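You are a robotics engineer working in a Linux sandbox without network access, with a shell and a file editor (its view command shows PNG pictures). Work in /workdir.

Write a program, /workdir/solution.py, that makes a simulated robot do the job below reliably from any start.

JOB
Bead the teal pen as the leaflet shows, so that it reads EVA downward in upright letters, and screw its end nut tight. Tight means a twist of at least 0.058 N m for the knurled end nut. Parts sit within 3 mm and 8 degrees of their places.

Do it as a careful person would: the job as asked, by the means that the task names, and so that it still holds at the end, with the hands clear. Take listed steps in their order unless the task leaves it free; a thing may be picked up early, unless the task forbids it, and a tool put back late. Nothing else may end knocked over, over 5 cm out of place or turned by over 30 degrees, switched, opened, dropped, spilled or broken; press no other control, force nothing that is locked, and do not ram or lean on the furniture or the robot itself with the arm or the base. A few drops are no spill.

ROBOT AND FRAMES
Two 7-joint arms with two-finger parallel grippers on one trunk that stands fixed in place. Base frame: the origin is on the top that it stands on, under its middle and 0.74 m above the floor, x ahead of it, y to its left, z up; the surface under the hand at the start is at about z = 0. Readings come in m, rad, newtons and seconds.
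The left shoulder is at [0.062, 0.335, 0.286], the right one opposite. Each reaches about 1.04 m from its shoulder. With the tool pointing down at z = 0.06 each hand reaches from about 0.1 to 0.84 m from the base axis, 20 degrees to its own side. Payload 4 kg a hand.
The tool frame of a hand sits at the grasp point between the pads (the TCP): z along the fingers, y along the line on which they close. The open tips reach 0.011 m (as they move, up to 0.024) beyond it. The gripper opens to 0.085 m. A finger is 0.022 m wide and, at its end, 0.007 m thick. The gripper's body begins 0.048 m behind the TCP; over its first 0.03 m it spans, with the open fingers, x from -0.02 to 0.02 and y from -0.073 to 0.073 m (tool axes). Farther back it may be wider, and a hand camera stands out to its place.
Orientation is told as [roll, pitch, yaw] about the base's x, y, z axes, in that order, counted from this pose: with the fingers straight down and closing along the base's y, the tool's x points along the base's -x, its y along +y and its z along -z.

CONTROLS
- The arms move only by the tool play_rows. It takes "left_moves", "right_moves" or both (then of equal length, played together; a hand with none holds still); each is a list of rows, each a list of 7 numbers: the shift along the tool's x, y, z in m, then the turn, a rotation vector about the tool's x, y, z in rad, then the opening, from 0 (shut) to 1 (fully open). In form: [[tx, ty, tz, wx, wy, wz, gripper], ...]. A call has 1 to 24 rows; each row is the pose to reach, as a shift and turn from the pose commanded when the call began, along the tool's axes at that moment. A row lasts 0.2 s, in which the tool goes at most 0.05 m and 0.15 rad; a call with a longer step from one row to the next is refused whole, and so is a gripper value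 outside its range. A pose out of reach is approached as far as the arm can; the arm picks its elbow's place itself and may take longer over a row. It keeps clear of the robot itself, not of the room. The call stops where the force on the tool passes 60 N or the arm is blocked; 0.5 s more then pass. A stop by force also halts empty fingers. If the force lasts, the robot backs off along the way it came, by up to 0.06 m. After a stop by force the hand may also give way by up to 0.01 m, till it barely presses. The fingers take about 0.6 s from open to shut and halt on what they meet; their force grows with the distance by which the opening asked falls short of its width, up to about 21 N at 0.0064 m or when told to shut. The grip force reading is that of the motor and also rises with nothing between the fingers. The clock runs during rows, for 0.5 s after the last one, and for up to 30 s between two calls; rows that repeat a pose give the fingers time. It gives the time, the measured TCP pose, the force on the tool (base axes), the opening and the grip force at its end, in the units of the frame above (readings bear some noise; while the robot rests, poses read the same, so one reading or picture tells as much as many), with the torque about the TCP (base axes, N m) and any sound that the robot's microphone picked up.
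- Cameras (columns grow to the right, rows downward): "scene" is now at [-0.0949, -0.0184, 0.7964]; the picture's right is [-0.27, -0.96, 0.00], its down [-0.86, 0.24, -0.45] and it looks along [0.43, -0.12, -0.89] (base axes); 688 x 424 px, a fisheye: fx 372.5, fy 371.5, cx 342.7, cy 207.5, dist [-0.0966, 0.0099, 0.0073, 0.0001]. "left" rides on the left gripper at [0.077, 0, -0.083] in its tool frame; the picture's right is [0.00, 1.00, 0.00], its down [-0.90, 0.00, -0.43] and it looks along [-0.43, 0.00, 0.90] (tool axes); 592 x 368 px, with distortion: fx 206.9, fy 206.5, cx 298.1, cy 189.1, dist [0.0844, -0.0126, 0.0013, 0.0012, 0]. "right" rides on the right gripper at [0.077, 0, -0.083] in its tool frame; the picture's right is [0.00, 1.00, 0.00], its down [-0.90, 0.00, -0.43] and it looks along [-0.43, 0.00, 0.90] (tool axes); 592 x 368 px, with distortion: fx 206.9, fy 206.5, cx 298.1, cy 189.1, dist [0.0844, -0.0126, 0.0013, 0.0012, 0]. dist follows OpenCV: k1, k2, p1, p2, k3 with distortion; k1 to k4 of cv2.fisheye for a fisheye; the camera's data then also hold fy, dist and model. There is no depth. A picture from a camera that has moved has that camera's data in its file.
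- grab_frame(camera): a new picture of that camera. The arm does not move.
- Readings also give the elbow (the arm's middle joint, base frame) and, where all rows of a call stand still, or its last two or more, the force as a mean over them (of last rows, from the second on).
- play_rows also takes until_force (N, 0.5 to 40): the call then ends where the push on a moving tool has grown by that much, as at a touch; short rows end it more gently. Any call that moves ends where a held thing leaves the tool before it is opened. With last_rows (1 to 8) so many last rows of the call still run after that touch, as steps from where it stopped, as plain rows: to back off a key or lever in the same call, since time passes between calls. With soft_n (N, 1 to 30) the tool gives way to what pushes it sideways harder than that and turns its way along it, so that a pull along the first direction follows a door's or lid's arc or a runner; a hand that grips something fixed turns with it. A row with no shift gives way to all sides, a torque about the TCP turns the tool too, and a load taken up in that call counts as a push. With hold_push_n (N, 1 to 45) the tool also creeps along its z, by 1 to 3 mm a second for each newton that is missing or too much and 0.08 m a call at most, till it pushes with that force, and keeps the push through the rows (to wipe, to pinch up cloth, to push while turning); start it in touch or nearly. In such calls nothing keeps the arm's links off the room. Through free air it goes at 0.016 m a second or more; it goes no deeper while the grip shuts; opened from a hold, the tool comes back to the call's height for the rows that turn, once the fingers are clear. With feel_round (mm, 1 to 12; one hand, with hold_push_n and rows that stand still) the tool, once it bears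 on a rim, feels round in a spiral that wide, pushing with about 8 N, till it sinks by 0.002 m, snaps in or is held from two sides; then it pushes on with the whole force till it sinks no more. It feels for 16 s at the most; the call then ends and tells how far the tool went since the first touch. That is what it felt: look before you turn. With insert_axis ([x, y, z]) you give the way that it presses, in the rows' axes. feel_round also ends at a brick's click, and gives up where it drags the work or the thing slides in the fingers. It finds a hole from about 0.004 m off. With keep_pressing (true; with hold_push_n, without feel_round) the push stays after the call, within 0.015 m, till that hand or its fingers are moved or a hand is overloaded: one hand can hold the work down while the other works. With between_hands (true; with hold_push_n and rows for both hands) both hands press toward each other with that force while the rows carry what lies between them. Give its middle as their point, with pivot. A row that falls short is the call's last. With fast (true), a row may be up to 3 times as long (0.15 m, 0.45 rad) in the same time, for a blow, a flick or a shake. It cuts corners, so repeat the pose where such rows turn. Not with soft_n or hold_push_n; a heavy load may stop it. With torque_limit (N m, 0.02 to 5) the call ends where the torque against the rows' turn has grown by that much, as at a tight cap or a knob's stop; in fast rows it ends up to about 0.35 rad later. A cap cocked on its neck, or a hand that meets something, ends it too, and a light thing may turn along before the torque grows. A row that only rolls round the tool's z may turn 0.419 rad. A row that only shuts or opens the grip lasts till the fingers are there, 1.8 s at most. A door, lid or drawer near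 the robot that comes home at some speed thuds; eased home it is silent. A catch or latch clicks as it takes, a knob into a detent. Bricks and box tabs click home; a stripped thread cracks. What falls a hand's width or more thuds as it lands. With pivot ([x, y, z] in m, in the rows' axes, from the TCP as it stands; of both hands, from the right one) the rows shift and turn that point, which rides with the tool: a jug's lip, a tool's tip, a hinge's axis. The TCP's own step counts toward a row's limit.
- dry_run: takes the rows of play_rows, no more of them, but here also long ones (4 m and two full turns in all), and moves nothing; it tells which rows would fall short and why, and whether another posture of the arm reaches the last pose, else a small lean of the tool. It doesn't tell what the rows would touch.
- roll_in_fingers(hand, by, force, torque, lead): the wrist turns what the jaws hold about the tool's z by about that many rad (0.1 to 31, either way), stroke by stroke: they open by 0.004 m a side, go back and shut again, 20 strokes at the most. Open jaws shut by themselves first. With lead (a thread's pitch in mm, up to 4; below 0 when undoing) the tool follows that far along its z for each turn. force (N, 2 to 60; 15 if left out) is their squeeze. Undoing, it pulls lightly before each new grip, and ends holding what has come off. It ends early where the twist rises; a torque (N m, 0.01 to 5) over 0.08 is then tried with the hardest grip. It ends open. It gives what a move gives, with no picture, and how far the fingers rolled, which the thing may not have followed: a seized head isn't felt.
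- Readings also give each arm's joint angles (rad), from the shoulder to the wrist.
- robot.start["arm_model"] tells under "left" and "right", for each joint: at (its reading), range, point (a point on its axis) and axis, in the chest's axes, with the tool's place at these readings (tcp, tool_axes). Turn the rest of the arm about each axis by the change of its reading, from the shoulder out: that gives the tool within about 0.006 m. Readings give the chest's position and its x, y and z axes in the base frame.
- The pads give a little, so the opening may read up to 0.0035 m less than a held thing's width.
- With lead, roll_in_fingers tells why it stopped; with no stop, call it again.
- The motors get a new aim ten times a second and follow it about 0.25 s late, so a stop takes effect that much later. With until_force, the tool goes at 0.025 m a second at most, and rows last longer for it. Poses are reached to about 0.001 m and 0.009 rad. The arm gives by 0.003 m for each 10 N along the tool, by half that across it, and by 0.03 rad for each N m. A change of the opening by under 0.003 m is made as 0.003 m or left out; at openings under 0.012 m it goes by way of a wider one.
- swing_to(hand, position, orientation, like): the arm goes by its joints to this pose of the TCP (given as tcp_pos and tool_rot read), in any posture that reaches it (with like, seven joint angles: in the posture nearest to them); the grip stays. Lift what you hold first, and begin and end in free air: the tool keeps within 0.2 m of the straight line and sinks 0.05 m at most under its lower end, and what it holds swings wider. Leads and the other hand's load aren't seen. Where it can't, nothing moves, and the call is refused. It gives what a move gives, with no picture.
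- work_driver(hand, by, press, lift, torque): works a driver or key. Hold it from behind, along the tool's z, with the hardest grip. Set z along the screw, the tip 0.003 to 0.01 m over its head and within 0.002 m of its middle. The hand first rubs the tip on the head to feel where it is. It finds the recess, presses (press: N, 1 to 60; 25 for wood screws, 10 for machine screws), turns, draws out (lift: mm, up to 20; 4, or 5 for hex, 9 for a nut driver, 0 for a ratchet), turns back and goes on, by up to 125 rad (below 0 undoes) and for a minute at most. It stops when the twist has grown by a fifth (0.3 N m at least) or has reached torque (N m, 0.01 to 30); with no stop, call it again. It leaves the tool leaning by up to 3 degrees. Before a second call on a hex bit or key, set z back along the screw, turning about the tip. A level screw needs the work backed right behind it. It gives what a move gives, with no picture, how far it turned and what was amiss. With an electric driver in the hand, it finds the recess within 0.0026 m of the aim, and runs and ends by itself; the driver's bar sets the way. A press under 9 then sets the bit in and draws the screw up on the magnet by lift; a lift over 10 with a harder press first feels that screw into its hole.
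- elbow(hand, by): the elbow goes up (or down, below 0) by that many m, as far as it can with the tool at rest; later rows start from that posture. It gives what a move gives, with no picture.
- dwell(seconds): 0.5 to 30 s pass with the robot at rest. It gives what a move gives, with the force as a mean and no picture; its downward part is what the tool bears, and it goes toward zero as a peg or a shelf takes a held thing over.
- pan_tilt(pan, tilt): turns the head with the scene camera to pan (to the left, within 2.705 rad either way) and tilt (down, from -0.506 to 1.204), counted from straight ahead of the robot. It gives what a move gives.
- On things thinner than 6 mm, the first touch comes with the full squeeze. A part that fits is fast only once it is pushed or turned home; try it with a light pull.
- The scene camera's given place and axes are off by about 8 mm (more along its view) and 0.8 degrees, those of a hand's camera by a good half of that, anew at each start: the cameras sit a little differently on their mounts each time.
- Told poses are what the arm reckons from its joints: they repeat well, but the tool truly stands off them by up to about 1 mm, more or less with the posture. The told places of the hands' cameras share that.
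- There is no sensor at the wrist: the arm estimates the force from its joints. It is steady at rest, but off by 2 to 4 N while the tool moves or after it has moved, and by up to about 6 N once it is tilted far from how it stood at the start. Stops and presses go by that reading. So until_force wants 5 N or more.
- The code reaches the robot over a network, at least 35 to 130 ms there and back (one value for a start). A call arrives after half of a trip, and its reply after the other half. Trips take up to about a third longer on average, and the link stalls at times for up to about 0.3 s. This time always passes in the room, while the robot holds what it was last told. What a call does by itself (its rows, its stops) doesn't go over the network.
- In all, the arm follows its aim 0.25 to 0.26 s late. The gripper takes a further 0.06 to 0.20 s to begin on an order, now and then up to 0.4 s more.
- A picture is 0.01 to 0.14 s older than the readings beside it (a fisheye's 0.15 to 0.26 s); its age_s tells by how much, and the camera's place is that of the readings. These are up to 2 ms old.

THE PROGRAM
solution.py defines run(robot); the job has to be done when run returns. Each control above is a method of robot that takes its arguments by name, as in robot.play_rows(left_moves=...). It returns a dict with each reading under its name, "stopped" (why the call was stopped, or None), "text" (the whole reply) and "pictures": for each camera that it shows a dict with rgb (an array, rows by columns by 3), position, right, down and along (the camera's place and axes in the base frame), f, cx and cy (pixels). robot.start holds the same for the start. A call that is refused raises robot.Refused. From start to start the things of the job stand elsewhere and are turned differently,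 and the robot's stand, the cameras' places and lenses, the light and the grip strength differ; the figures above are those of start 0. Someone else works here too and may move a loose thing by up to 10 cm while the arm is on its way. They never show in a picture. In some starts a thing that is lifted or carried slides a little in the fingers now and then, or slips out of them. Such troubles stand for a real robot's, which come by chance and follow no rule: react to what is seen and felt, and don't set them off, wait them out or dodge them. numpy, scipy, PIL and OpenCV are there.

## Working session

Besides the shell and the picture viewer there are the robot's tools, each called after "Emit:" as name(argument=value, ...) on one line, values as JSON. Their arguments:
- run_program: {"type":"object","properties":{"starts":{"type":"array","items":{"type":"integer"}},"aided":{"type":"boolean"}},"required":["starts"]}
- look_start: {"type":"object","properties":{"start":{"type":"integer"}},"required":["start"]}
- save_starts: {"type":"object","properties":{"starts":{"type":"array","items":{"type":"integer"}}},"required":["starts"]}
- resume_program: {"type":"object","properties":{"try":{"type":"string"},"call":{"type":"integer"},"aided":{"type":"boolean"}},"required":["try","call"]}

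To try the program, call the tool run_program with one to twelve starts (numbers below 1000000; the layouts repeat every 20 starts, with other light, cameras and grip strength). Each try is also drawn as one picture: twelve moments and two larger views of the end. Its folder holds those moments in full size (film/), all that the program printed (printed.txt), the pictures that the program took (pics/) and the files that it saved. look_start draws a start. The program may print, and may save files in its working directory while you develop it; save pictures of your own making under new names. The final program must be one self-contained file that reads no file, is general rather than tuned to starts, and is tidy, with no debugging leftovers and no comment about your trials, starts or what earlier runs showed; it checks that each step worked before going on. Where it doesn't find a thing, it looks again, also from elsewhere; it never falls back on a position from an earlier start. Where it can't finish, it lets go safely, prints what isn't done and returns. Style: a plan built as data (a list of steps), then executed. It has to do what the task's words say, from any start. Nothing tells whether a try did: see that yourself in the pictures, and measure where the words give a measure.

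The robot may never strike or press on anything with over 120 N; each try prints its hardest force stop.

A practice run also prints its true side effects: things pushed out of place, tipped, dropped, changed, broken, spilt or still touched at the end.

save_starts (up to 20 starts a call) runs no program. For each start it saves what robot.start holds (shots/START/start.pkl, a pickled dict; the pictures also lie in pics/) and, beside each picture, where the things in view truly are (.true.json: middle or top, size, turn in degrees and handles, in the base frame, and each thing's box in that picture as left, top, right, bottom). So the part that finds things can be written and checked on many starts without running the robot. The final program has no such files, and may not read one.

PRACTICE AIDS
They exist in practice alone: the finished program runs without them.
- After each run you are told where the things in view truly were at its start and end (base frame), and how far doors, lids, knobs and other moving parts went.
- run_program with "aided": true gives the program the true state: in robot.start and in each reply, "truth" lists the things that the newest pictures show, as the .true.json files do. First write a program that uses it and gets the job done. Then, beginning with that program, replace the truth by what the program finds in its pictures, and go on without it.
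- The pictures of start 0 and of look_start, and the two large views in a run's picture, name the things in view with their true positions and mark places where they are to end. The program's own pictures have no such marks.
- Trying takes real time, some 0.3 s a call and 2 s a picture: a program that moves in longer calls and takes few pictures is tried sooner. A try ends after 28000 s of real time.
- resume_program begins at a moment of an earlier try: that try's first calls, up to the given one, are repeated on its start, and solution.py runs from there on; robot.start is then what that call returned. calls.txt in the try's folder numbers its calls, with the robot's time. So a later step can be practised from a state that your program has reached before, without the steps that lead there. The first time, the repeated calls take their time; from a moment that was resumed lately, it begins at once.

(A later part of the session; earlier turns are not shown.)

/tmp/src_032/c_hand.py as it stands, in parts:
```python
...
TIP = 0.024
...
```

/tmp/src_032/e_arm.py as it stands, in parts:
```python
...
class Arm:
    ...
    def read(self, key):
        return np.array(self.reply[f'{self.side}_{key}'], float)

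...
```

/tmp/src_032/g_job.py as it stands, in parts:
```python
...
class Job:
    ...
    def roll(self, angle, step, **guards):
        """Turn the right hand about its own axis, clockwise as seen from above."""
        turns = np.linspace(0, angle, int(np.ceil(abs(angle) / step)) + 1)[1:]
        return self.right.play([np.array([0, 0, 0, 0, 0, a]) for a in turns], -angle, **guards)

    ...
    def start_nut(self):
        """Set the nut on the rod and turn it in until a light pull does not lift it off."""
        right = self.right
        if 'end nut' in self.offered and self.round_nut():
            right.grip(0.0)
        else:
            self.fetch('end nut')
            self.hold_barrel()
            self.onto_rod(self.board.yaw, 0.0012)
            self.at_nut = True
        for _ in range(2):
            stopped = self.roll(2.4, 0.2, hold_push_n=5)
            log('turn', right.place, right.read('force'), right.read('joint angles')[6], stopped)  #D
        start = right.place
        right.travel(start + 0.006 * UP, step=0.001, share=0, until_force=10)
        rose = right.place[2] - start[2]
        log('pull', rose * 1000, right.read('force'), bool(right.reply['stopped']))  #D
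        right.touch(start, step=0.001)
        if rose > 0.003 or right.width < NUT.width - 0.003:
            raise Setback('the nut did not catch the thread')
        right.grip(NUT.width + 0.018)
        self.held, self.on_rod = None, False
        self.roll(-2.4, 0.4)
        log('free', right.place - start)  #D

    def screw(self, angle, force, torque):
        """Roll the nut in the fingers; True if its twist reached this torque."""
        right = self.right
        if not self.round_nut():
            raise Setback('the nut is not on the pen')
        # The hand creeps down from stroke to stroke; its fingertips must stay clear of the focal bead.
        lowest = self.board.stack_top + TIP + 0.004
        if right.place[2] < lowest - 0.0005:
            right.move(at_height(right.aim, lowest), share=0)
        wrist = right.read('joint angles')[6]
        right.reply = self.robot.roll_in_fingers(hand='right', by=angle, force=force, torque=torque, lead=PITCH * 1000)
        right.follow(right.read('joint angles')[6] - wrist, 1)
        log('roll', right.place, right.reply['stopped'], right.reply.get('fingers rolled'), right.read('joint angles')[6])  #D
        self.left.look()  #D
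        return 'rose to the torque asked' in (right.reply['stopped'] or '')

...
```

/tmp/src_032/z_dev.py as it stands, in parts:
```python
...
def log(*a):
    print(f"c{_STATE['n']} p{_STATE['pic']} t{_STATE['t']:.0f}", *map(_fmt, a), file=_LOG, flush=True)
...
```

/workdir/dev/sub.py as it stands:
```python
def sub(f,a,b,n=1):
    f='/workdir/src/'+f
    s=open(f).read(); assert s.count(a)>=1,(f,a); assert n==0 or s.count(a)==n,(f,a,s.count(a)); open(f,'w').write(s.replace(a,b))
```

```bash
cd /workdir; cat > /tmp/e2.py <<'EOF'
exec(open('/workdir/dev/sub.py').read())
sub('g_job.py', "lowest = self.board.stack_top + TIP + 0.004\n", "lowest = self.board.stack_top + TIP + 0.006\n")
sub('g_job.py', """            stopped = self.roll(2.4, 0.2, hold_push_n=5)
            log('turn', right.place, right.read('force'), right.read('joint angles')[6], stopped)  #D
""", """            self.roll(2.4, 0.2, hold_push_n=5)
            log('turn', right.place, right.read('force'), right.read('joint angles')[6])  #D
""")
EOF
python3 /tmp/e2.py; python3 build.py; rm -rf /tmp/src_033; cp -r src /tmp/src_033; grep -h ">>>" runs/032_*/log.txt | sed 's/.*>>> //' | sort | uniq -c; grep -B12 -A3 "missed" runs/032_start126/log.txt | cut -c1-170
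```

```text
1595 lines
     12 Done.
      1 start the end nut: the right arm was stopped: the held thing left the tool
      1 thread the A: the right arm was stopped: the held thing left the tool
      2 thread the A: the yellow A cube is no longer where it was seen
      1 thread the E: the fingers missed the white E cube
      2 thread the E: the right arm was stopped: the held thing left the tool
      1 thread the E: the white E cube is no longer where it was seen
      1 thread the V: the pink V cube is no longer where it was seen
      1 thread the V: the right arm was stopped: the held thing left the tool
      2 thread the focal bead: the right arm was stopped: the held thing left the tool
c73 p22 t126 sunk 9.786 False [-1.40 -0.30 1.30]
c74 p22 t129 seat -0.3856 True [0.10 0.00 3.30]
c80 p24 t135 on pen pi [2.42 2.30] [-0.22 -0.71 0.47] 0.0427 [0.85 2.17]
c82 p25 t136 block 1.837 [0.14 0.72]
c82 p25 t136 stock wh0 gr0 bl0 pu0 en0 5
c86 p25 t142 grasp white E cube [-0.71 0.75 -0.01 0.04 0.00 0.00] [0.3353 -0.1125 0.02]
c87 p26 t142 letter [0.91 0.91 0.27 0.33 0.36 0.32]
c87 p26 t142 close 2.764 misfit 0.2425 moved [-0.09 -1.16] [84.25 0.00]
c90 p27 t146 letter [0.90 0.90 0.28 0.34 0.36 0.31]
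c90 p27 t146 close 2.935 misfit 4.617 moved [0.0795 0.5781] [84.59 0.00]
c90 p27 t146 at [-0.35 1.01 -1.06]
c91 p27 t148 shut 0 [0.90 -0.60 1.90]
c92 p27 t150 >>> thread the E: the fingers missed the white E cube
c97 p28 t156 block 1.853 [0.1461 0.4473]
c97 p28 t156 stock wh0 gr0 bl0 pu0 en0 5
c102 p28 t169 grasp white E cube [-4.65 -0.56 0.00 0.03 0.00 0.00] [0.3283 -0.108 0.02]
```

Emit:
run_program(starts=[138,139,140,141,142,143,144,145,146,147,148,149], aided=true)

```text
start 138: the program ran to its end; ended at 379 s after 241 calls; force stops 0; side effects: none; picture: runs/033_start138/film.png
truly, at the start (base frame, m): yellow letter cube middle [0.359, -0.229, 0.02], turned 160.0 degrees; pink letter cube middle [0.374, 0.064, 0.02], turned 121.0 degrees; white letter cube middle [0.397, -0.237, 0.02], turned 71.0 degrees; purple focal bead middle [0.232, -0.251, 0.021], turned -74.0 degrees; knurled end nut middle [0.255, -0.072, 0.02], turned 160.0 degrees; leaflet middle [0.627, -0.082, 0.133], turned -90.0 degrees; teal pen middle [0.365, -0.12, 0.094], turned -90.0 degrees; blue letter cube middle [0.415, -0.33, 0.02], turned -104.0 degrees; green letter cube middle [0.405, 0.01, 0.02], turned -82.0 degrees; grey project board middle [0.365, -0.12, 0.027], turned -90.0 degrees
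truly, at the end (base frame, m): yellow letter cube middle [0.366, -0.091, 0.062], turned -180.0 degrees; pink letter cube middle [0.374, 0.064, 0.02], turned 121.0 degrees; white letter cube middle [0.397, -0.237, 0.02], turned 71.0 degrees; purple focal bead middle [0.232, -0.251, 0.021], turned -74.0 degrees; knurled end nut middle [0.255, -0.072, 0.02], turned 161.0 degrees; teal pen middle [0.365, -0.12, 0.094], turned -90.0 degrees; green letter cube middle [0.405, 0.01, 0.02], turned -82.0 degrees; grey project board middle [0.365, -0.12, 0.027], turned -90.0 degrees; leaflet middle [0.627, -0.082, 0.133], turned -90.0 degrees; blue letter cube middle [0.415, -0.33, 0.02], turned -104.0 degrees
thread the A: the right arm was stopped: the held thing left the tool
thread the A: the yellow A cube is no longer where it was seen
thread the A: the yellow A cube is no longer where it was seen
thread the A: the yellow A cube is no longer where it was seen
thread the A: the yellow A cube is no longer where it was seen
thread the A: the yellow A cube is no longer where it was seen
thread the A: the yellow A cube is no longer where it was seen
thread the A: the yellow A cube is no longer where it was seen
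thread the A: the yellow A cube is no longer where it was seen
thread the A: the yellow A cube is no longer where it was seen
thread the A: the yellow A cube is no longer where it was seen
thread the A: the yellow A cube is no longer where it was seen
thread the A: the yellow A cube is no longer where it was seen
thread the A: the yellow A cube is no longer where it was seen
thread the A: the yellow A cube is no longer where it was seen
Not done: thread the A, thread the V, thread the E, thread the focal bead, start the end nut, run the nut down, tighten the nut, line up the letters, inspect the pen, take the hands clear

start 139: the program ran to its end; ended at 429 s after 189 calls; force stops 0; side effects: none; picture: runs/033_start139/film.png
truly, at the start (base frame, m): yellow letter cube middle [0.453, -0.127, 0.02], turned -120.0 degrees; pink letter cube middle [0.349, -0.043, 0.02], turned -127.0 degrees; white letter cube middle [0.456, 0.074, 0.02], turned -101.0 degrees; purple focal bead middle [0.279, 0.006, 0.021], turned 148.0 degrees; teal pen middle [0.365, 0.08, 0.094], turned -90.0 degrees; green letter cube middle [0.405, 0.21, 0.02], turned -82.0 degrees; leaflet middle [0.638, 0.064, 0.133], turned -90.0 degrees; grey project board middle [0.365, 0.08, 0.027], turned -90.0 degrees; blue letter cube middle [0.415, -0.13, 0.02], turned -104.0 degrees
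truly, at the end (base frame, m): yellow letter cube middle [0.365, 0.078, 0.108], turned -89.0 degrees; pink letter cube middle [0.365, 0.078, 0.124], turned -90.0 degrees; white letter cube middle [0.365, 0.077, 0.14], turned 4.0 degrees; purple focal bead middle [0.365, 0.077, 0.157], turned -176.0 degrees; knurled end nut middle [0.364, 0.076, 0.173], turned 140.0 degrees; teal pen middle [0.364, 0.079, 0.094], turned -89.0 degrees; blue letter cube middle [0.415, -0.13, 0.02], turned -104.0 degrees; grey project board middle [0.365, 0.08, 0.027], turned -90.0 degrees; leaflet middle [0.638, 0.064, 0.133], turned -90.0 degrees
Done.

start 140: the program ran to its end; ended at 579 s after 298 calls; force stops 0; side effects: none; picture: runs/033_start140/film.png
truly, at the start (base frame, m): yellow letter cube middle [0.416, -0.077, 0.02], turned -18.0 degrees; pink letter cube middle [0.4, -0.038, 0.02], turned -103.0 degrees; white letter cube middle [0.395, 0.018, 0.02], turned -103.0 degrees; purple focal bead middle [0.19, -0.165, 0.021], turned -72.0 degrees; knurled end nut middle [0.204, 0.049, 0.02], turned -2.0 degrees; green letter cube middle [0.355, 0.06, 0.02], turned -82.0 degrees; leaflet middle [0.582, -0.064, 0.133], turned -91.0 degrees; teal pen middle [0.315, -0.07, 0.094], turned -90.0 degrees; blue letter cube middle [0.365, -0.28, 0.02], turned -104.0 degrees; grey project board middle [0.315, -0.07, 0.027], turned -90.0 degrees
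truly, at the end (base frame, m): yellow letter cube middle [0.315, -0.071, 0.108], turned 90.0 degrees; pink letter cube middle [0.315, -0.072, 0.124], turned 178.0 degrees; white letter cube middle [0.315, -0.072, 0.14], turned -92.0 degrees; purple focal bead middle [0.314, -0.073, 0.157], turned -69.0 degrees; knurled end nut middle [0.315, -0.073, 0.173], turned 15.0 degrees; teal pen middle [0.315, -0.071, 0.094], turned -90.0 degrees; leaflet middle [0.582, -0.064, 0.133], turned -91.0 degrees; grey project board middle [0.315, -0.07, 0.027], turned -90.0 degrees; green letter cube middle [0.355, 0.06, 0.02], turned -82.0 degrees; blue letter cube middle [0.365, -0.28, 0.02], turned -104.0 degrees
thread the V: the right arm was stopped: the held thing left the tool
thread the V: the right arm was stopped: the held thing left the tool
Done.

start 141: the program ran to its end; ended at 483 s after 223 calls; force stops 0; side effects: none; picture: runs/033_start141/film.png
truly, at the start (base frame, m): yellow letter cube middle [0.387, 0.105, 0.02], turned -149.0 degrees; pink letter cube middle [0.359, -0.136, 0.02], turned 61.0 degrees; white letter cube middle [0.285, -0.014, 0.02], turned -94.0 degrees; purple focal bead middle [0.256, 0.11, 0.021], turned 69.0 degrees; knurled end nut middle [0.213, 0.042, 0.02], turned -91.0 degrees; teal pen middle [0.315, -0.07, 0.094], turned -90.0 degrees; leaflet middle [0.583, -0.06, 0.133], turned -92.0 degrees; blue letter cube middle [0.365, -0.28, 0.02], turned -104.0 degrees; grey project board middle [0.315, -0.07, 0.027], turned -90.0 degrees; green letter cube middle [0.355, 0.06, 0.02], turned -82.0 degrees
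truly, at the end (base frame, m): yellow letter cube middle [0.315, -0.072, 0.108], turned -89.0 degrees; pink letter cube middle [0.315, -0.072, 0.124], turned -89.0 degrees; white letter cube middle [0.315, -0.073, 0.14], turned -92.0 degrees; purple focal bead middle [0.315, -0.073, 0.157], turned 97.0 degrees; knurled end nut middle [0.314, -0.074, 0.173], turned -70.0 degrees; teal pen middle [0.315, -0.071, 0.094], turned -89.0 degrees; leaflet middle [0.583, -0.06, 0.133], turned -92.0 degrees; grey project board middle [0.315, -0.07, 0.027], turned -90.0 degrees; green letter cube middle [0.355, 0.06, 0.02], turned -82.0 degrees; blue letter cube middle [0.365, -0.28, 0.02], turned -104.0 degrees
Done.

start 142: the program ran to its end; ended at 507 s after 241 calls; force stops 0; side effects: none; picture: runs/033_start142/film.png
truly, at the start (base frame, m): yellow letter cube middle [0.412, 0.056, 0.02], turned 175.0 degrees; pink letter cube middle [0.321, 0.081, 0.02], turned 123.0 degrees; white letter cube middle [0.446, -0.127, 0.02], turned -96.0 degrees; purple focal bead middle [0.291, 0.213, 0.021], turned 58.0 degrees; knurled end nut middle [0.23, -0.038, 0.02], turned -41.0 degrees; teal pen middle [0.365, 0.08, 0.094], turned -90.0 degrees; green letter cube middle [0.405, 0.21, 0.02], turned -82.0 degrees; blue letter cube middle [0.415, -0.13, 0.02], turned -104.0 degrees; leaflet middle [0.633, 0.098, 0.133], turned -90.0 degrees; grey project board middle [0.365, 0.08, 0.027], turned -90.0 degrees
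truly, at the end (base frame, m): yellow letter cube middle [0.365, 0.079, 0.108], turned -177.0 degrees; pink letter cube middle [0.365, 0.079, 0.124], turned 93.0 degrees; white letter cube middle [0.365, 0.078, 0.14], turned -88.0 degrees; purple focal bead middle [0.366, 0.078, 0.157], turned 90.0 degrees; knurled end nut middle [0.366, 0.078, 0.173], turned -31.0 degrees; teal pen middle [0.366, 0.079, 0.094], turned -88.0 degrees; blue letter cube middle [0.415, -0.13, 0.02], turned -104.0 degrees; grey project board middle [0.365, 0.08, 0.027], turned -90.0 degrees; leaflet middle [0.633, 0.098, 0.133], turned -90.0 degrees
Done.

start 143: the program ran to its end; ended at 469 s after 215 calls; force stops 0; side effects: none; picture: runs/033_start143/film.png
truly, at the start (base frame, m): yellow letter cube middle [0.278, 0.183, 0.02], turned -127.0 degrees; pink letter cube middle [0.407, 0.034, 0.02], turned 52.0 degrees; white letter cube middle [0.42, -0.071, 0.02], turned 169.0 degrees; purple focal bead middle [0.244, 0.121, 0.021], turned 89.0 degrees; knurled end nut middle [0.207, -0.039, 0.02], turned 81.0 degrees; teal pen middle [0.315, 0.03, 0.094], turned -90.0 degrees; blue letter cube middle [0.365, -0.18, 0.02], turned -104.0 degrees; green letter cube middle [0.355, 0.16, 0.02], turned -82.0 degrees; leaflet middle [0.573, 0.03, 0.133], turned -90.0 degrees; grey project board middle [0.315, 0.03, 0.027], turned -90.0 degrees
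truly, at the end (base frame, m): yellow letter cube middle [0.316, 0.028, 0.108], turned -91.0 degrees; pink letter cube middle [0.317, 0.028, 0.124], turned 179.0 degrees; white letter cube middle [0.317, 0.028, 0.14], turned 178.0 degrees; purple focal bead middle [0.318, 0.028, 0.157], turned 115.0 degrees; knurled end nut middle [0.317, 0.027, 0.173], turned 97.0 degrees; teal pen middle [0.316, 0.029, 0.094], turned -90.0 degrees; blue letter cube middle [0.365, -0.18, 0.02], turned -104.0 degrees; leaflet middle [0.573, 0.03, 0.133], turned -90.0 degrees; grey project board middle [0.315, 0.03, 0.027], turned -90.0 degrees; green letter cube middle [0.355, 0.16, 0.02], turned -82.0 degrees; second window handle middle [0.729, 0.506, 0.637], turned to 0.0 degrees (shut 0.0, open 90.0)
truly, parts that move: second window handle turns from 0 (shut) to 90 (open) degrees: 0 at the start, 0 to 0 on the way, 0 at the end
Done.

start 144: the program ran to its end; ended at 466 s after 193 calls; force stops 0; side effects: none; picture: runs/033_start144/film.png
truly, at the start (base frame, m): yellow letter cube middle [0.434, -0.161, 0.02], turned 138.0 degrees; pink letter cube middle [0.457, -0.082, 0.02], turned -81.0 degrees; white letter cube middle [0.368, -0.103, 0.02], turned -148.0 degrees; purple focal bead middle [0.267, 0.188, 0.021], turned -121.0 degrees; knurled end nut middle [0.263, 0.064, 0.02], turned 73.0 degrees; blue letter cube middle [0.415, -0.23, 0.02], turned -104.0 degrees; teal pen middle [0.365, -0.02, 0.094], turned -90.0 degrees; green letter cube middle [0.405, 0.11, 0.02], turned -82.0 degrees; leaflet middle [0.623, -0.02, 0.133], turned -90.0 degrees; grey project board middle [0.365, -0.02, 0.027], turned -90.0 degrees
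truly, at the end (base frame, m): yellow letter cube middle [0.364, -0.022, 0.108], turned 179.0 degrees; pink letter cube middle [0.364, -0.022, 0.124], turned -91.0 degrees; white letter cube middle [0.364, -0.022, 0.14], turned 88.0 degrees; purple focal bead middle [0.364, -0.023, 0.157], turned -95.0 degrees; knurled end nut middle [0.365, -0.023, 0.173], turned 96.0 degrees; teal pen middle [0.365, -0.021, 0.094], turned -90.0 degrees; grey project board middle [0.365, -0.02, 0.027], turned -90.0 degrees; blue letter cube middle [0.415, -0.23, 0.02], turned -104.0 degrees; leaflet middle [0.623, -0.02, 0.133], turned -90.0 degrees; green letter cube middle [0.405, 0.11, 0.02], turned -82.0 degrees
Done.

start 145: the program ran to its end; ended at 505 s after 225 calls; force stops 0; side effects: none; picture: runs/033_start145/film.png
truly, at the start (base frame, m): yellow letter cube middle [0.414, -0.075, 0.02], turned -20.0 degrees; pink letter cube middle [0.416, 0.126, 0.02], turned -28.0 degrees; white letter cube middle [0.476, -0.173, 0.02], turned -113.0 degrees; purple focal bead middle [0.301, -0.036, 0.021], turned -129.0 degrees; knurled end nut middle [0.25, 0.143, 0.02], turned -52.0 degrees; teal pen middle [0.365, -0.07, 0.094], turned -90.0 degrees; green letter cube middle [0.405, 0.06, 0.02], turned -82.0 degrees; blue letter cube middle [0.415, -0.28, 0.02], turned -104.0 degrees; leaflet middle [0.624, -0.017, 0.133], turned -90.0 degrees; grey project board middle [0.365, -0.07, 0.027], turned -90.0 degrees
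truly, at the end (base frame, m): yellow letter cube middle [0.365, -0.071, 0.108], turned -1.0 degrees; pink letter cube middle [0.365, -0.072, 0.124], turned -2.0 degrees; white letter cube middle [0.365, -0.072, 0.14], turned -91.0 degrees; purple focal bead middle [0.365, -0.073, 0.157], turned -71.0 degrees; knurled end nut middle [0.365, -0.073, 0.173], turned -35.0 degrees; teal pen middle [0.365, -0.071, 0.094], turned -91.0 degrees; grey project board middle [0.365, -0.07, 0.027], turned -90.0 degrees; green letter cube middle [0.405, 0.06, 0.02], turned -82.0 degrees; leaflet middle [0.624, -0.017, 0.133], turned -90.0 degrees; blue letter cube middle [0.415, -0.28, 0.02], turned -104.0 degrees
start the end nut: the end nut is no longer where it was seen
Done.

start 146: the program ran to its end; ended at 351 s after 224 calls; force stops 0; side effects: none; picture: runs/033_start146/film.png
truly, at the start (base frame, m): yellow letter cube middle [0.391, -0.2, 0.02], turned 180.0 degrees; pink letter cube middle [0.382, 0.111, 0.02], turned 98.0 degrees; white letter cube middle [0.334, -0.113, 0.02], turned -5.0 degrees; purple focal bead middle [0.24, -0.143, 0.021], turned 156.0 degrees; knurled end nut middle [0.208, 0.082, 0.02], turned -25.0 degrees; teal pen middle [0.315, -0.07, 0.094], turned -90.0 degrees; green letter cube middle [0.355, 0.06, 0.02], turned -82.0 degrees; blue letter cube middle [0.365, -0.28, 0.02], turned -104.0 degrees; leaflet middle [0.573, -0.07, 0.133], turned -90.0 degrees; grey project board middle [0.315, -0.07, 0.027], turned -90.0 degrees
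truly, at the end (base frame, m): yellow letter cube middle [0.313, -0.07, 0.108], turned 179.0 degrees; pink letter cube middle [0.313, -0.07, 0.124], turned 179.0 degrees; white letter cube middle [0.405, 0.032, 0.02], turned 152.0 degrees; purple focal bead middle [0.24, -0.143, 0.021], turned 156.0 degrees; knurled end nut middle [0.208, 0.082, 0.02], turned -25.0 degrees; green letter cube middle [0.355, 0.06, 0.02], turned -82.0 degrees; teal pen middle [0.314, -0.07, 0.094], turned -90.0 degrees; leaflet middle [0.573, -0.07, 0.133], turned -90.0 degrees; grey project board middle [0.315, -0.07, 0.027], turned -90.0 degrees; blue letter cube middle [0.365, -0.28, 0.02], turned -104.0 degrees
thread the E: the right arm was stopped: the held thing left the tool
thread the E: the right arm was stopped: the held thing left the tool
thread the E: the right arm fell short of a pose
thread the E: the right arm fell short of a pose
thread the E: the right arm fell short of a pose
thread the E: the right arm fell short of a pose
thread the E: the white E cube is no longer where it was seen
clear the hands: the right arm fell short of a pose
thread the E: the white E cube is no longer where it was seen
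thread the E: the right arm fell short of a pose
thread the E: the right arm fell short of a pose
thread the E: the right arm fell short of a pose
thread the E: the right arm fell short of a pose
thread the E: the right arm fell short of a pose
thread the E: the white E cube is no longer where it was seen
thread the E: the right arm fell short of a pose
Not done: thread the E, thread the focal bead, start the end nut, run the nut down, tighten the nut, line up the letters, inspect the pen, take the hands clear

start 147: the program ran to its end; ended at 505 s after 239 calls; force stops 0; side effects: none; picture: runs/033_start147/film.png
truly, at the start (base frame, m): yellow letter cube middle [0.465, -0.143, 0.02], turned 70.0 degrees; pink letter cube middle [0.355, 0.081, 0.02], turned -164.0 degrees; white letter cube middle [0.406, -0.184, 0.02], turned -26.0 degrees; purple focal bead middle [0.242, 0.127, 0.021], turned 153.0 degrees; knurled end nut middle [0.289, -0.25, 0.02], turned 14.0 degrees; green letter cube middle [0.405, 0.06, 0.02], turned -82.0 degrees; teal pen middle [0.365, -0.07, 0.094], turned -90.0 degrees; leaflet middle [0.623, -0.07, 0.133], turned -90.0 degrees; grey project board middle [0.365, -0.07, 0.027], turned -90.0 degrees; blue letter cube middle [0.415, -0.28, 0.02], turned -104.0 degrees
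truly, at the end (base frame, m): yellow letter cube middle [0.364, -0.071, 0.108], turned 87.0 degrees; pink letter cube middle [0.364, -0.072, 0.124], turned -93.0 degrees; white letter cube middle [0.364, -0.072, 0.14], turned -4.0 degrees; purple focal bead middle [0.364, -0.072, 0.157], turned 180.0 degrees; knurled end nut middle [0.364, -0.072, 0.173], turned -3.0 degrees; teal pen middle [0.365, -0.071, 0.094], turned -90.0 degrees; grey project board middle [0.365, -0.07, 0.027], turned -90.0 degrees; leaflet middle [0.623, -0.07, 0.133], turned -90.0 degrees; green letter cube middle [0.405, 0.06, 0.02], turned -82.0 degrees; blue letter cube middle [0.415, -0.28, 0.02], turned -104.0 degrees
thread the V: the pink V cube is no longer where it was seen
Done.

start 148: the program ran to its end; ended at 731 s after 488 calls; force stops 0; side effects: none; picture: runs/033_start148/film.png
truly, at the start (base frame, m): yellow letter cube middle [0.309, 0.195, 0.02], turned 66.0 degrees; pink letter cube middle [0.292, 0.125, 0.02], turned 46.0 degrees; white letter cube middle [0.383, 0.051, 0.02], turned 57.0 degrees; purple focal bead middle [0.22, 0.186, 0.021], turned -30.0 degrees; knurled end nut middle [0.174, 0.213, 0.02], turned -39.0 degrees; teal pen middle [0.315, 0.03, 0.094], turned -90.0 degrees; leaflet middle [0.58, 0.017, 0.133], turned -91.0 degrees; grey project board middle [0.315, 0.03, 0.027], turned -90.0 degrees; green letter cube middle [0.355, 0.16, 0.02], turned -82.0 degrees; blue letter cube middle [0.365, -0.18, 0.02], turned -104.0 degrees; second window handle middle [0.729, 0.506, 0.637], turned to 0.0 degrees (shut 0.0, open 90.0)
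truly, at the end (base frame, m): yellow letter cube middle [0.316, 0.028, 0.108], turned 177.0 degrees; pink letter cube middle [0.316, 0.027, 0.124], turned 87.0 degrees; white letter cube middle [0.316, 0.027, 0.14], turned 176.0 degrees; purple focal bead middle [0.316, 0.026, 0.157], turned -33.0 degrees; knurled end nut middle [0.315, 0.026, 0.173], turned -166.0 degrees; teal pen middle [0.315, 0.028, 0.094], turned -89.0 degrees; blue letter cube middle [0.365, -0.18, 0.02], turned -104.0 degrees; leaflet middle [0.58, 0.017, 0.133], turned -91.0 degrees; grey project board middle [0.315, 0.03, 0.027], turned -90.0 degrees; green letter cube middle [0.355, 0.16, 0.02], turned -82.0 degrees; second window handle middle [0.729, 0.506, 0.637], turned to 0.0 degrees (shut 0.0, open 90.0)
truly, parts that move: second window handle turns from 0 (shut) to 90 (open) degrees: 0 at the start, 0 to 0 on the way, 0 at the end
thread the E: the fingers did not get round the white E cube
Done.

start 149: the program ran to its end; ended at 470 s after 201 calls; force stops 0; side effects: none; picture: runs/033_start149/film.png
truly, at the start (base frame, m): yellow letter cube middle [0.374, -0.223, 0.02], turned -134.0 degrees; pink letter cube middle [0.387, 0.042, 0.02], turned -77.0 degrees; white letter cube middle [0.474, -0.042, 0.02], turned -30.0 degrees; purple focal bead middle [0.285, 0.125, 0.021], turned -103.0 degrees; knurled end nut middle [0.232, -0.064, 0.02], turned -83.0 degrees; blue letter cube middle [0.415, -0.23, 0.02], turned -104.0 degrees; teal pen middle [0.365, -0.02, 0.094], turned -90.0 degrees; green letter cube middle [0.405, 0.11, 0.02], turned -82.0 degrees; grey project board middle [0.365, -0.02, 0.027], turned -90.0 degrees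; leaflet middle [0.632, 0.067, 0.133], turned -90.0 degrees
truly, at the end (base frame, m): yellow letter cube middle [0.365, -0.022, 0.108], turned -89.0 degrees; pink letter cube middle [0.365, -0.022, 0.124], turned 1.0 degrees; white letter cube middle [0.365, -0.023, 0.14], turned 90.0 degrees; purple focal bead middle [0.365, -0.023, 0.157], turned -108.0 degrees; knurled end nut middle [0.365, -0.023, 0.173], turned -64.0 degrees; teal pen middle [0.365, -0.021, 0.094], turned -90.0 degrees; grey project board middle [0.365, -0.02, 0.027], turned -90.0 degrees; blue letter cube middle [0.415, -0.23, 0.02], turned -104.0 degrees; green letter cube middle [0.405, 0.11, 0.02], turned -82.0 degrees; leaflet middle [0.632, 0.067, 0.133], turned -90.0 degrees
Done.
```

```bash
cd /workdir; grep -v "held\|hover\|block 1\|block 2" runs/033_start138/log.txt | cut -c1-190 | sed -n 8,50p; echo; grep -v "held\|hover\|block 1\|block 2" runs/033_start146/log.txt | cut -c1-230 | sed -n 24,100p
```

```text
c23 p7 t56 close 2.898 misfit 0.7416 moved [-0.203 0.0391] [70.53 0.00]
c23 p7 t56 at [-0.43 -0.85 -0.29]
c24 p7 t58 shut 0.016 [-2.60 -0.50 3.30]
c30 p9 t65 rod 1.941 [0.2 0.4]
c37 p11 t72 on pen ye [1.71 1.69] [-7.38 0.59 3.70] 1.234 [0.22 -11.40]
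c39 p12 t74 stock ye4 pi1 wh0 gr0 bl0 pu0 en0 7
c44 p12 t87 grasp yellow A cube [-4.70 0.75 -0.01 0.03 0.00 0.00] [0.3749 -0.085 0.02]
c45 p13 t87 letter [0 0 0 0 0 0]
c45 p13 t87 close 1.186 misfit 31 moved [5.66 -6.49] [37.91 0.00]
c45 p13 t87 >>> thread the A: the yellow A cube is no longer where it was seen
c53 p15 t102 on pen ye [1.73 1.58] [-7.78 0.41 4.83] 1.276 [-1.89 -16.43]
c55 p16 t103 stock ye4 pi1 wh0 gr0 bl0 pu0 en0 7
c59 p16 t110 grasp yellow A cube [-1.61 -0.56 0.01 0.03 0.00 0.00] [0.3747 -0.085 0.02]
c60 p17 t110 letter [0 0 0 0 0 0]
c60 p17 t110 close 1.537 misfit 15.8 moved [7.60 -11.98] [92.40 0.00]
c60 p17 t110 >>> thread the A: the yellow A cube is no longer where it was seen
c67 p19 t119 on pen ye [1.72 1.65] [-7.60 0.50 4.56] 6.121 [-0.18 -14.92]
c69 p20 t120 stock ye8 pi1 wh0 gr0 bl0 pu0 en0 7
c74 p20 t133 grasp yellow A cube [-4.72 0.75 -0.01 0.03 0.00 0.00] [0.3747 -0.0856 0.02]
c75 p21 t133 letter [0 0 0 0 0 0]
c75 p21 t133 close 1.173 misfit 31 moved [6.16 -6.34] [30.17 0.00]
c75 p21 t133 >>> thread the A: the yellow A cube is no longer where it was seen
c83 p23 t147 on pen ye [1.71 1.61] [-7.58 0.24 4.02] 2.764 [0.55 -11.32]
c85 p24 t148 stock ye4 pi1 wh0 gr0 bl0 pu0 en0 7
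c89 p24 t156 grasp yellow A cube [-1.57 -0.56 0.01 0.03 0.00 0.00] [0.3747 -0.0853 0.02]
c90 p25 t156 letter [0 0 0 0 0 0]
c90 p25 t156 close 1.505 misfit 15.8 moved [7.59 -11.56] [93.35 0.00]
c90 p25 t156 >>> thread the A: the yellow A cube is no longer where it was seen
c97 p27 t165 on pen ye [1.72 1.59] [-7.62 0.52 4.45] 1.734 [0.39 -14.74]
c99 p28 t166 stock ye2 pi1 wh0 gr0 bl0 pu0 en0 7
c104 p28 t180 grasp yellow A cube [-4.76 0.75 -0.01 0.03 0.00 0.00] [0.3753 -0.0848 0.02]
c105 p29 t180 letter [0 0 0 0 0 0]
c105 p29 t180 close 1.178 misfit 31 moved [4.77 -6.81] [40.70 0.00]
c105 p29 t180 >>> thread the A: the yellow A cube is no longer where it was seen
c113 p31 t195 on pen ye [1.69 1.61] [-7.03 0.32 3.51] 4.588 [-0.59 -14.90]
c115 p32 t196 stock ye3 pi1 wh0 gr0 bl0 pu0 en0 7
c119 p32 t203 grasp yellow A cube [-1.57 -0.56 0.01 0.03 0.00 0.00] [0.3745 -0.085 0.02]
c120 p33 t203 letter [0 0 0 0 0 0]
c120 p33 t203 close 1.484 misfit 15.8 moved [8.36 -12.56] [96.54 0.00]
c120 p33 t203 >>> thread the A: the yellow A cube is no longer where it was seen
c127 p35 t213 on pen ye [1.74 1.66] [-7.00 0.62 4.00] 7.41 [-1.90 -14.92]
c129 p36 t214 stock ye2 pi1 wh0 gr0 bl0 pu0 en0 7
c134 p36 t228 grasp yellow A cube [-4.74 0.75 -0.01 0.03 0.00 0.00] [0.3749 -0.0854 0.02]

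c62 p19 t106 sunk 9.771 False [-0.10 -1.30 1.50]
c63 p19 t109 seat -0.0711 True [0.40 0.20 2.00]
c69 p21 t114 on pen pi [2.14 2.02] [-1.32 0.39 0.29] 0.7984 [0.30 2.07]
c71 p22 t116 stock wh0 gr0 bl0 pu0 en0 5
c75 p22 t122 grasp white E cube [-1.12 0.60 0.00 0.04 0.00 0.00] [0.3353 -0.1125 0.02]
c76 p23 t122 letter [0.94 0.94 0.33 0.36 0.35 0.34]
c76 p23 t122 close 2.716 misfit 0.3601 moved [-1.15 -1.07] [84.44 0.00]
c79 p24 t124 letter [0.94 0.94 0.38 0.33 0.34 0.36]
c79 p24 t124 close 2.784 misfit 6.014 moved [0.1553 0.1568] [85.07 0.00]
c79 p24 t124 at [-0.75 0.50 0.04]
c80 p24 t126 shut 0.0204 [0.30 -1.80 0.70]
c86 p25 t136 stock wh1 gr0 bl0 pu1 en0 5
c89 p25 t141 grasp white E cube [-1.08 0.00 0.00 0.03 1.00 0.00] [0.3669 -0.1838 0.02]
c90 p26 t141 letter [0.74 0.64 0.31 0.95 0.35 1.19]
c90 p26 t141 close 2.111 misfit 0.5728 moved [-1.03 0.41] [-61.38 90.00]
c95 p26 t148 grasp white E cube [-2.64 -0.20 0.00 0.03 0.00 0.00] [0.3659 -0.1834 0.02]
c96 p27 t148 letter [0.36 0.34 0.35 1.01 0.35 1.25]
c96 p27 t148 close 2.227 misfit 0.4661 moved [-0.96 0.26] [-60.64 90.00]
c99 p28 t151 letter [0.22 0.21 0.33 1.02 0.33 1.25]
c99 p28 t151 close 2.086 misfit 2.148 moved [-0.1602 0.09] [-60.61 90.00]
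c99 p28 t151 at [0.17 -0.45 -0.80]
c100 p28 t153 shut 0.016 [0.90 -0.80 -1.60]
c108 p29 t164 stock wh1 gr0 bl0 pu1 en0 5
c111 p29 t168 grasp white E cube [-0.56 0.00 0.00 0.03 1.00 0.00] [0.407 0.0328 0.02]
c112 p30 t168 letter [1.11 1.23 0.45 0.57 0.39 0.58]
c112 p30 t168 close 2.192 misfit 0.09428 moved [-1.75 -0.77] [61.76 180.00]
c117 p30 t179    ! ['right hand out of reach, approached as far as the arm can: row 1 (row 1: joint 6 at its end (1 is at the shoul']
c117 p30 t179 >>> thread the E: the right arm fell short of a pose
c120 p31 t184 stock wh1 gr0 bl0 pu1 en0 5
c124 p31 t192    ! ['right hand out of reach, approached as far as the arm can: row 1 (row 1: joint 6 at its end (1 is at the shoul']
c124 p31 t192 >>> thread the E: the right arm fell short of a pose
c127 p32 t198 stock wh1 gr0 bl0 pu1 en0 5
c131 p32 t206    ! ['right hand out of reach, approached as far as the arm can: row 1 (row 1: joint 6 at its end (1 is at the shoul']
c131 p32 t206 >>> thread the E: the right arm fell short of a pose
c134 p33 t212 stock wh1 gr0 bl0 pu1 en0 5
c138 p33 t221    ! ['right hand out of reach, approached as far as the arm can: row 1 (row 1: joint 6 at its end (1 is at the shoul']
c138 p33 t221 >>> thread the E: the right arm fell short of a pose
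c141 p34 t226 stock wh1 gr0 bl0 pu1 en0 5
c145 p34 t235 grasp white E cube [-2.06 -0.56 0.00 0.03 0.00 1.31] [0.4064 0.0328 0.02]
c146 p35 t235 letter [1.08 1.28 0.62 0.05 0.59 0.07]
c146 p35 t235 close 1.336 misfit 4.894 moved [-1.94 -0.44] [63.76 180.00]
c146 p35 t235 >>> thread the E: the white E cube is no longer where it was seen
c148 p35 t238    ! ['right hand out of reach, approached as far as the arm can: row 4 (row 4: joint 6 at its end (1 is at the shoul']
c148 p35 t238 >>> clear the hands: the right arm fell short of a pose
c149 p35 t239    ! ['right hand out of reach, approached as far as the arm can: row 1 (row 1: joint 6 at its end (1 is at the shoul']
c153 p36 t245 stock wh1 gr0 bl0 pu1 en0 5
c157 p36 t250 grasp white E cube [-0.49 -0.56 0.00 0.03 0.00 1.31] [0.4063 0.0333 0.02]
c158 p37 t250 letter [1.09 1.28 0.27 0.69 0.25 0.68]
c158 p37 t250 close 1.655 misfit 2.573 moved [-0.5968 -0.5612] [68.68 180.00]
c161 p38 t253 letter [0.94 1.17 0.24 0.57 0.24 0.57]
c161 p38 t253 close 1.659 misfit 10.92 moved [2.13 -0.83] [70.18 180.00]
c161 p38 t253 at [-3.19 0.55 1.14]
c163 p39 t254 letter [1.07 1.27 0.17 0.66 0.23 0.62]
c163 p39 t254 close 1.572 misfit 4.237 moved [-2.49 0.84] [63.83 180.00]
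c163 p39 t254 >>> thread the E: the white E cube is no longer where it was seen
c168 p40 t260 stock wh1 gr0 bl0 pu1 en1 5
c172 p40 t267    ! ['right hand out of reach, approached as far as the arm can: row 1 (row 1: joint 6 at its end (1 is at the shoul']
c172 p40 t267 >>> thread the E: the right arm fell short of a pose
c175 p41 t272 stock wh1 gr0 bl0 pu1 en0 5
c179 p41 t280    ! ['right hand out of reach, approached as far as the arm can: row 1 (row 1: joint 6 at its end (1 is at the shoul']
c179 p41 t280 >>> thread the E: the right arm fell short of a pose
c182 p42 t285 stock wh1 gr0 bl0 pu1 en0 5
c186 p42 t292    ! ['right hand out of reach, approached as far as the arm can: row 1 (row 1: joint 6 at its end (1 is at the shoul']
c186 p42 t292 >>> thread the E: the right arm fell short of a pose
c189 p43 t298 stock wh1 gr0 bl0 pu1 en0 5
c193 p43 t306    ! ['right hand out of reach, approached as far as the arm can: row 1 (row 1: joint 6 at its end (1 is at the shoul']
c193 p43 t306 >>> thread the E: the right arm fell short of a pose
c196 p44 t312 stock wh1 gr0 bl0 pu1 en0 5
c200 p44 t320    ! ['right hand out of reach, approached as far as the arm can: row 1 (row 1: joint 6 at its end (1 is at the shoul']
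c200 p44 t320 >>> thread the E: the right arm fell short of a pose
c203 p45 t325 stock wh1 gr0 bl0 pu1 en0 5
c204 p45 t325 dry [0.41 0.04 0.04 -1.92 -0.56] short: row 6 (row 6: joint 6 at its end (1 is at the shoulder); short by 0.08 m and 0.035 rad; another posture of the arm reache
c208 p45 t330 grasp white E cube [-0.35 -0.56 0.00 0.03 0.00 1.31] [0.406 0.0333 0.02]
c209 p46 t330 letter [1.07 1.26 0.19 0.57 0.28 0.54]
c209 p46 t330 close 1.65 misfit 3.5 moved [-0.2628 -0.5071] [62.60 180.00]
c212 p47 t333 letter [1.01 1.20 0.23 0.58 0.24 0.58]
c212 p47 t333 close 1.602 misfit 12.68 moved [1.84 -1.52] [66.94 180.00]
```

```bash
cd /workdir; grep -v "held\|hover\|block 1\|block 2" runs/033_start148/log.txt | cut -c1-150 | sed -n 24,110p
```

```text
c43 p13 t63 close 2.569 misfit 3.652 moved [0.3394 -0.3131] [66.45 0.00]
c43 p13 t63 at [0.21 1.45 -2.25]
c45 p14 t64 letter [1.27 1.10 0.92 0.75 0.91 0.73]
c45 p14 t64 close 2.534 misfit 1.975 moved [-0.4712 -0.1017] [66.33 0.00]
c48 p15 t67 letter [1.31 1.01 0.83 0.69 0.80 0.70]
c48 p15 t67 close 2.57 misfit 3.553 moved [0.173 0.4141] [65.36 0.00]
c48 p15 t67 at [0.85 1.30 -2.53]
c50 p16 t68 letter [1.28 1.08 0.90 0.73 0.87 0.75]
c50 p16 t68 close 2.533 misfit 2.004 moved [0.3054 0.3001] [66.42 0.00]
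c53 p17 t70 letter [1.32 0.98 0.81 0.73 0.78 0.73]
c53 p17 t70 close 2.552 misfit 4.956 moved [-0.155 -0.4211] [66.18 0.00]
c53 p17 t70 at [-0.17 1.03 -1.83]
c54 p17 t72 shut 0.016 [-0.80 -0.40 -0.10]
c59 p19 t81 rod 1.808 [0.6 -0.4]
c63 p20 t85 sunk 10.06 False [-0.40 -1.80 -0.20]
c64 p20 t88 seat 0.3366 False [-0.90 -1.60 2.90]
c70 p22 t93 on pen ye [2.31 2.18] [-0.94 -0.93 0.86] 1.053 [-1.86 2.24]
c72 p23 t94 stock pi0 wh0 gr0 bl0 pu0 en0 6
c75 p23 t99 grasp pink V cube [-0.77 0.00 0.00 0.03 1.00 0.00] [0.2917 0.1259 0.02]
c76 p24 t99 letter [1.29 0.96 0.61 0.73 0.62 0.76]
c76 p24 t99 close 2.222 misfit 0.284 moved [0.6961 -0.4759] [46.19 0.00]
c79 p25 t101 letter [1.31 0.84 0.61 0.72 0.66 0.77]
c79 p25 t101 close 2.21 misfit 4.468 moved [-0.1077 0.2431] [45.57 0.00]
c79 p25 t101 at [0.47 -0.14 -1.90]
c80 p25 t103 shut 0.016 [1.30 -0.90 0.70]
c85 p27 t110 rod 1.725 [0.00 -2.20]
c89 p28 t114 sunk 10.03 False [0.20 -1.10 0.80]
c90 p28 t117 seat -0.1349 False [-0.60 -0.80 4.90]
c96 p30 t123 on pen pi [2.11 1.90] [0.78 -0.55 0.19] 0.3916 [-1.60 -0.46]
c98 p31 t124 stock wh0 gr0 bl0 pu0 en0 5
c102 p31 t133 grasp white E cube [-3.71 0.00 0.00 0.03 1.00 0.00] [0.384 0.0519 0.02]
c103 p32 t133 letter [1.23 1.15 0.41 0.74 0.50 0.71]
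c103 p32 t133 close 2.096 misfit 0.1701 moved [-1.98 -0.30] [57.36 0.00]
c106 p33 t136 letter [1.25 1.07 0.38 0.55 0.45 0.51]
c106 p33 t136 close 2.09 misfit 1.2 moved [0.1836 -0.2359] [58.52 0.00]
c106 p33 t136 at [1.43 0.48 -2.51]
c108 p34 t137 letter [1.24 1.13 0.40 0.70 0.49 0.69]
c108 p34 t137 close 2.06 misfit 0.01069 moved [-0.2777 0.0423] [57.47 0.00]
c111 p35 t140 letter [1.27 1.12 0.37 0.53 0.47 0.51]
c111 p35 t140 close 2.111 misfit 1.907 moved [-0.1385 0.1095] [58.14 0.00]
c111 p35 t140 at [0.95 -0.02 -2.47]
c113 p36 t141 letter [1.25 1.14 0.41 0.70 0.51 0.69]
c113 p36 t141 close 2.055 misfit 0.06353 moved [0.2782 0.1638] [57.59 0.00]
c116 p37 t143 letter [1.26 1.10 0.35 0.52 0.46 0.50]
c116 p37 t143 close 2.026 misfit 1.413 moved [-0.1164 -0.1417] [59.07 0.00]
c116 p37 t143 at [2.02 0.10 -2.48]
c123 p37 t155 grasp white E cube [-0.5398 0.2 0 0.034 0 0] [0.3819 0.0516 0.02]
c124 p38 t155 letter [1.18 1.14 0.47 0.61 0.41 0.59]
c124 p38 t155 close 2.254 misfit 0.08847 moved [1.25 0.36] [56.62 0.00]
c127 p39 t157 letter [1.22 1.11 0.48 0.58 0.38 0.59]
c127 p39 t157 close 2.282 misfit 0.01946 moved [0.0477 -0.2986] [56.75 0.00]
c127 p39 t157 at [-0.42 -0.10 -2.52]
c129 p40 t158 letter [1.18 1.12 0.47 0.54 0.36 0.60]
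c129 p40 t158 close 2.132 misfit 0.003968 moved [0.1474 -0.0482] [57.07 0.00]
c132 p41 t161 letter [1.20 1.11 0.49 0.60 0.41 0.63]
c132 p41 t161 close 2.284 misfit 0.011 moved [-0.3576 0.2631] [57.54 0.00]
c132 p41 t161 at [0.21 0.26 -2.32]
c134 p42 t162 letter [1.18 1.12 0.46 0.61 0.41 0.63]
c134 p42 t162 close 2.192 misfit 0.05817 moved [0.545 -0.1076] [56.94 0.00]
c137 p43 t164 letter [1.22 1.13 0.49 0.64 0.40 0.62]
c137 p43 t164 close 2.258 misfit 0.0009536 moved [-0.0416 0.1459] [56.73 0.00]
c137 p43 t164 at [0.07 -0.30 -2.64]
c145 p43 t174 grasp white E cube [-2.15 -0.20 0.00 0.03 0.00 0.00] [0.3835 0.0519 0.02]
c146 p44 t174 letter [1.27 1.13 0.75 0.31 0.75 0.34]
c146 p44 t174 close 2.136 misfit 0.3071 moved [-1.08 -0.53] [56.58 0.00]
c149 p45 t177 letter [1.31 1.12 0.64 0.23 0.66 0.23]
c149 p45 t177 close 2.182 misfit 0.1939 moved [0.1299 -0.3593] [56.55 0.00]
c149 p45 t177 at [0.12 1.76 -2.17]
c151 p46 t178 letter [1.30 1.12 0.63 0.22 0.67 0.30]
c151 p46 t178 close 2.15 misfit 0.02786 moved [0.2586 0.2874] [57.13 0.00]
c154 p47 t181 letter [1.27 1.05 0.63 0.24 0.60 0.25]
c154 p47 t181 close 2.161 misfit 0.2971 moved [-0.1843 -0.4364] [56.60 0.00]
c154 p47 t181 at [-0.42 0.80 -2.46]
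c156 p48 t182 letter [1.30 1.13 0.69 0.28 0.68 0.34]
c156 p48 t182 close 2.148 misfit 0.1251 moved [0.4411 0.4692] [57.09 0.00]
c159 p49 t184 letter [1.30 1.08 0.67 0.25 0.66 0.26]
c159 p49 t184 close 2.132 misfit 0.3329 moved [-0.3204 -0.1799] [56.70 0.00]
c159 p49 t184 at [0.16 0.79 -2.66]
c167 p49 t192 grasp white E cube [-2.68 -0.20 0.00 0.04 0.00 0.00] [0.3827 0.0512 0.02]
c168 p50 t192 letter [1.39 1.25 0.78 0.57 0.84 0.60]
c168 p50 t192 close 1.842 misfit 0.5639 moved [-0.5553 0.0652] [54.23 0.00]
c171 p51 t195 letter [1.50 1.28 0.67 0.44 0.66 0.48]
c171 p51 t195 close 1.766 misfit 1.384 moved [0.2784 -0.2354] [56.72 0.00]
c171 p51 t195 at [1.15 1.32 -2.17]
c173 p52 t196 letter [1.45 1.28 0.73 0.63 0.76 0.67]
c173 p52 t196 close 1.767 misfit 0.5817 moved [0.0454 0.4734] [55.27 0.00]
c176 p53 t198 letter [1.44 1.23 0.75 0.67 0.80 0.63]
```

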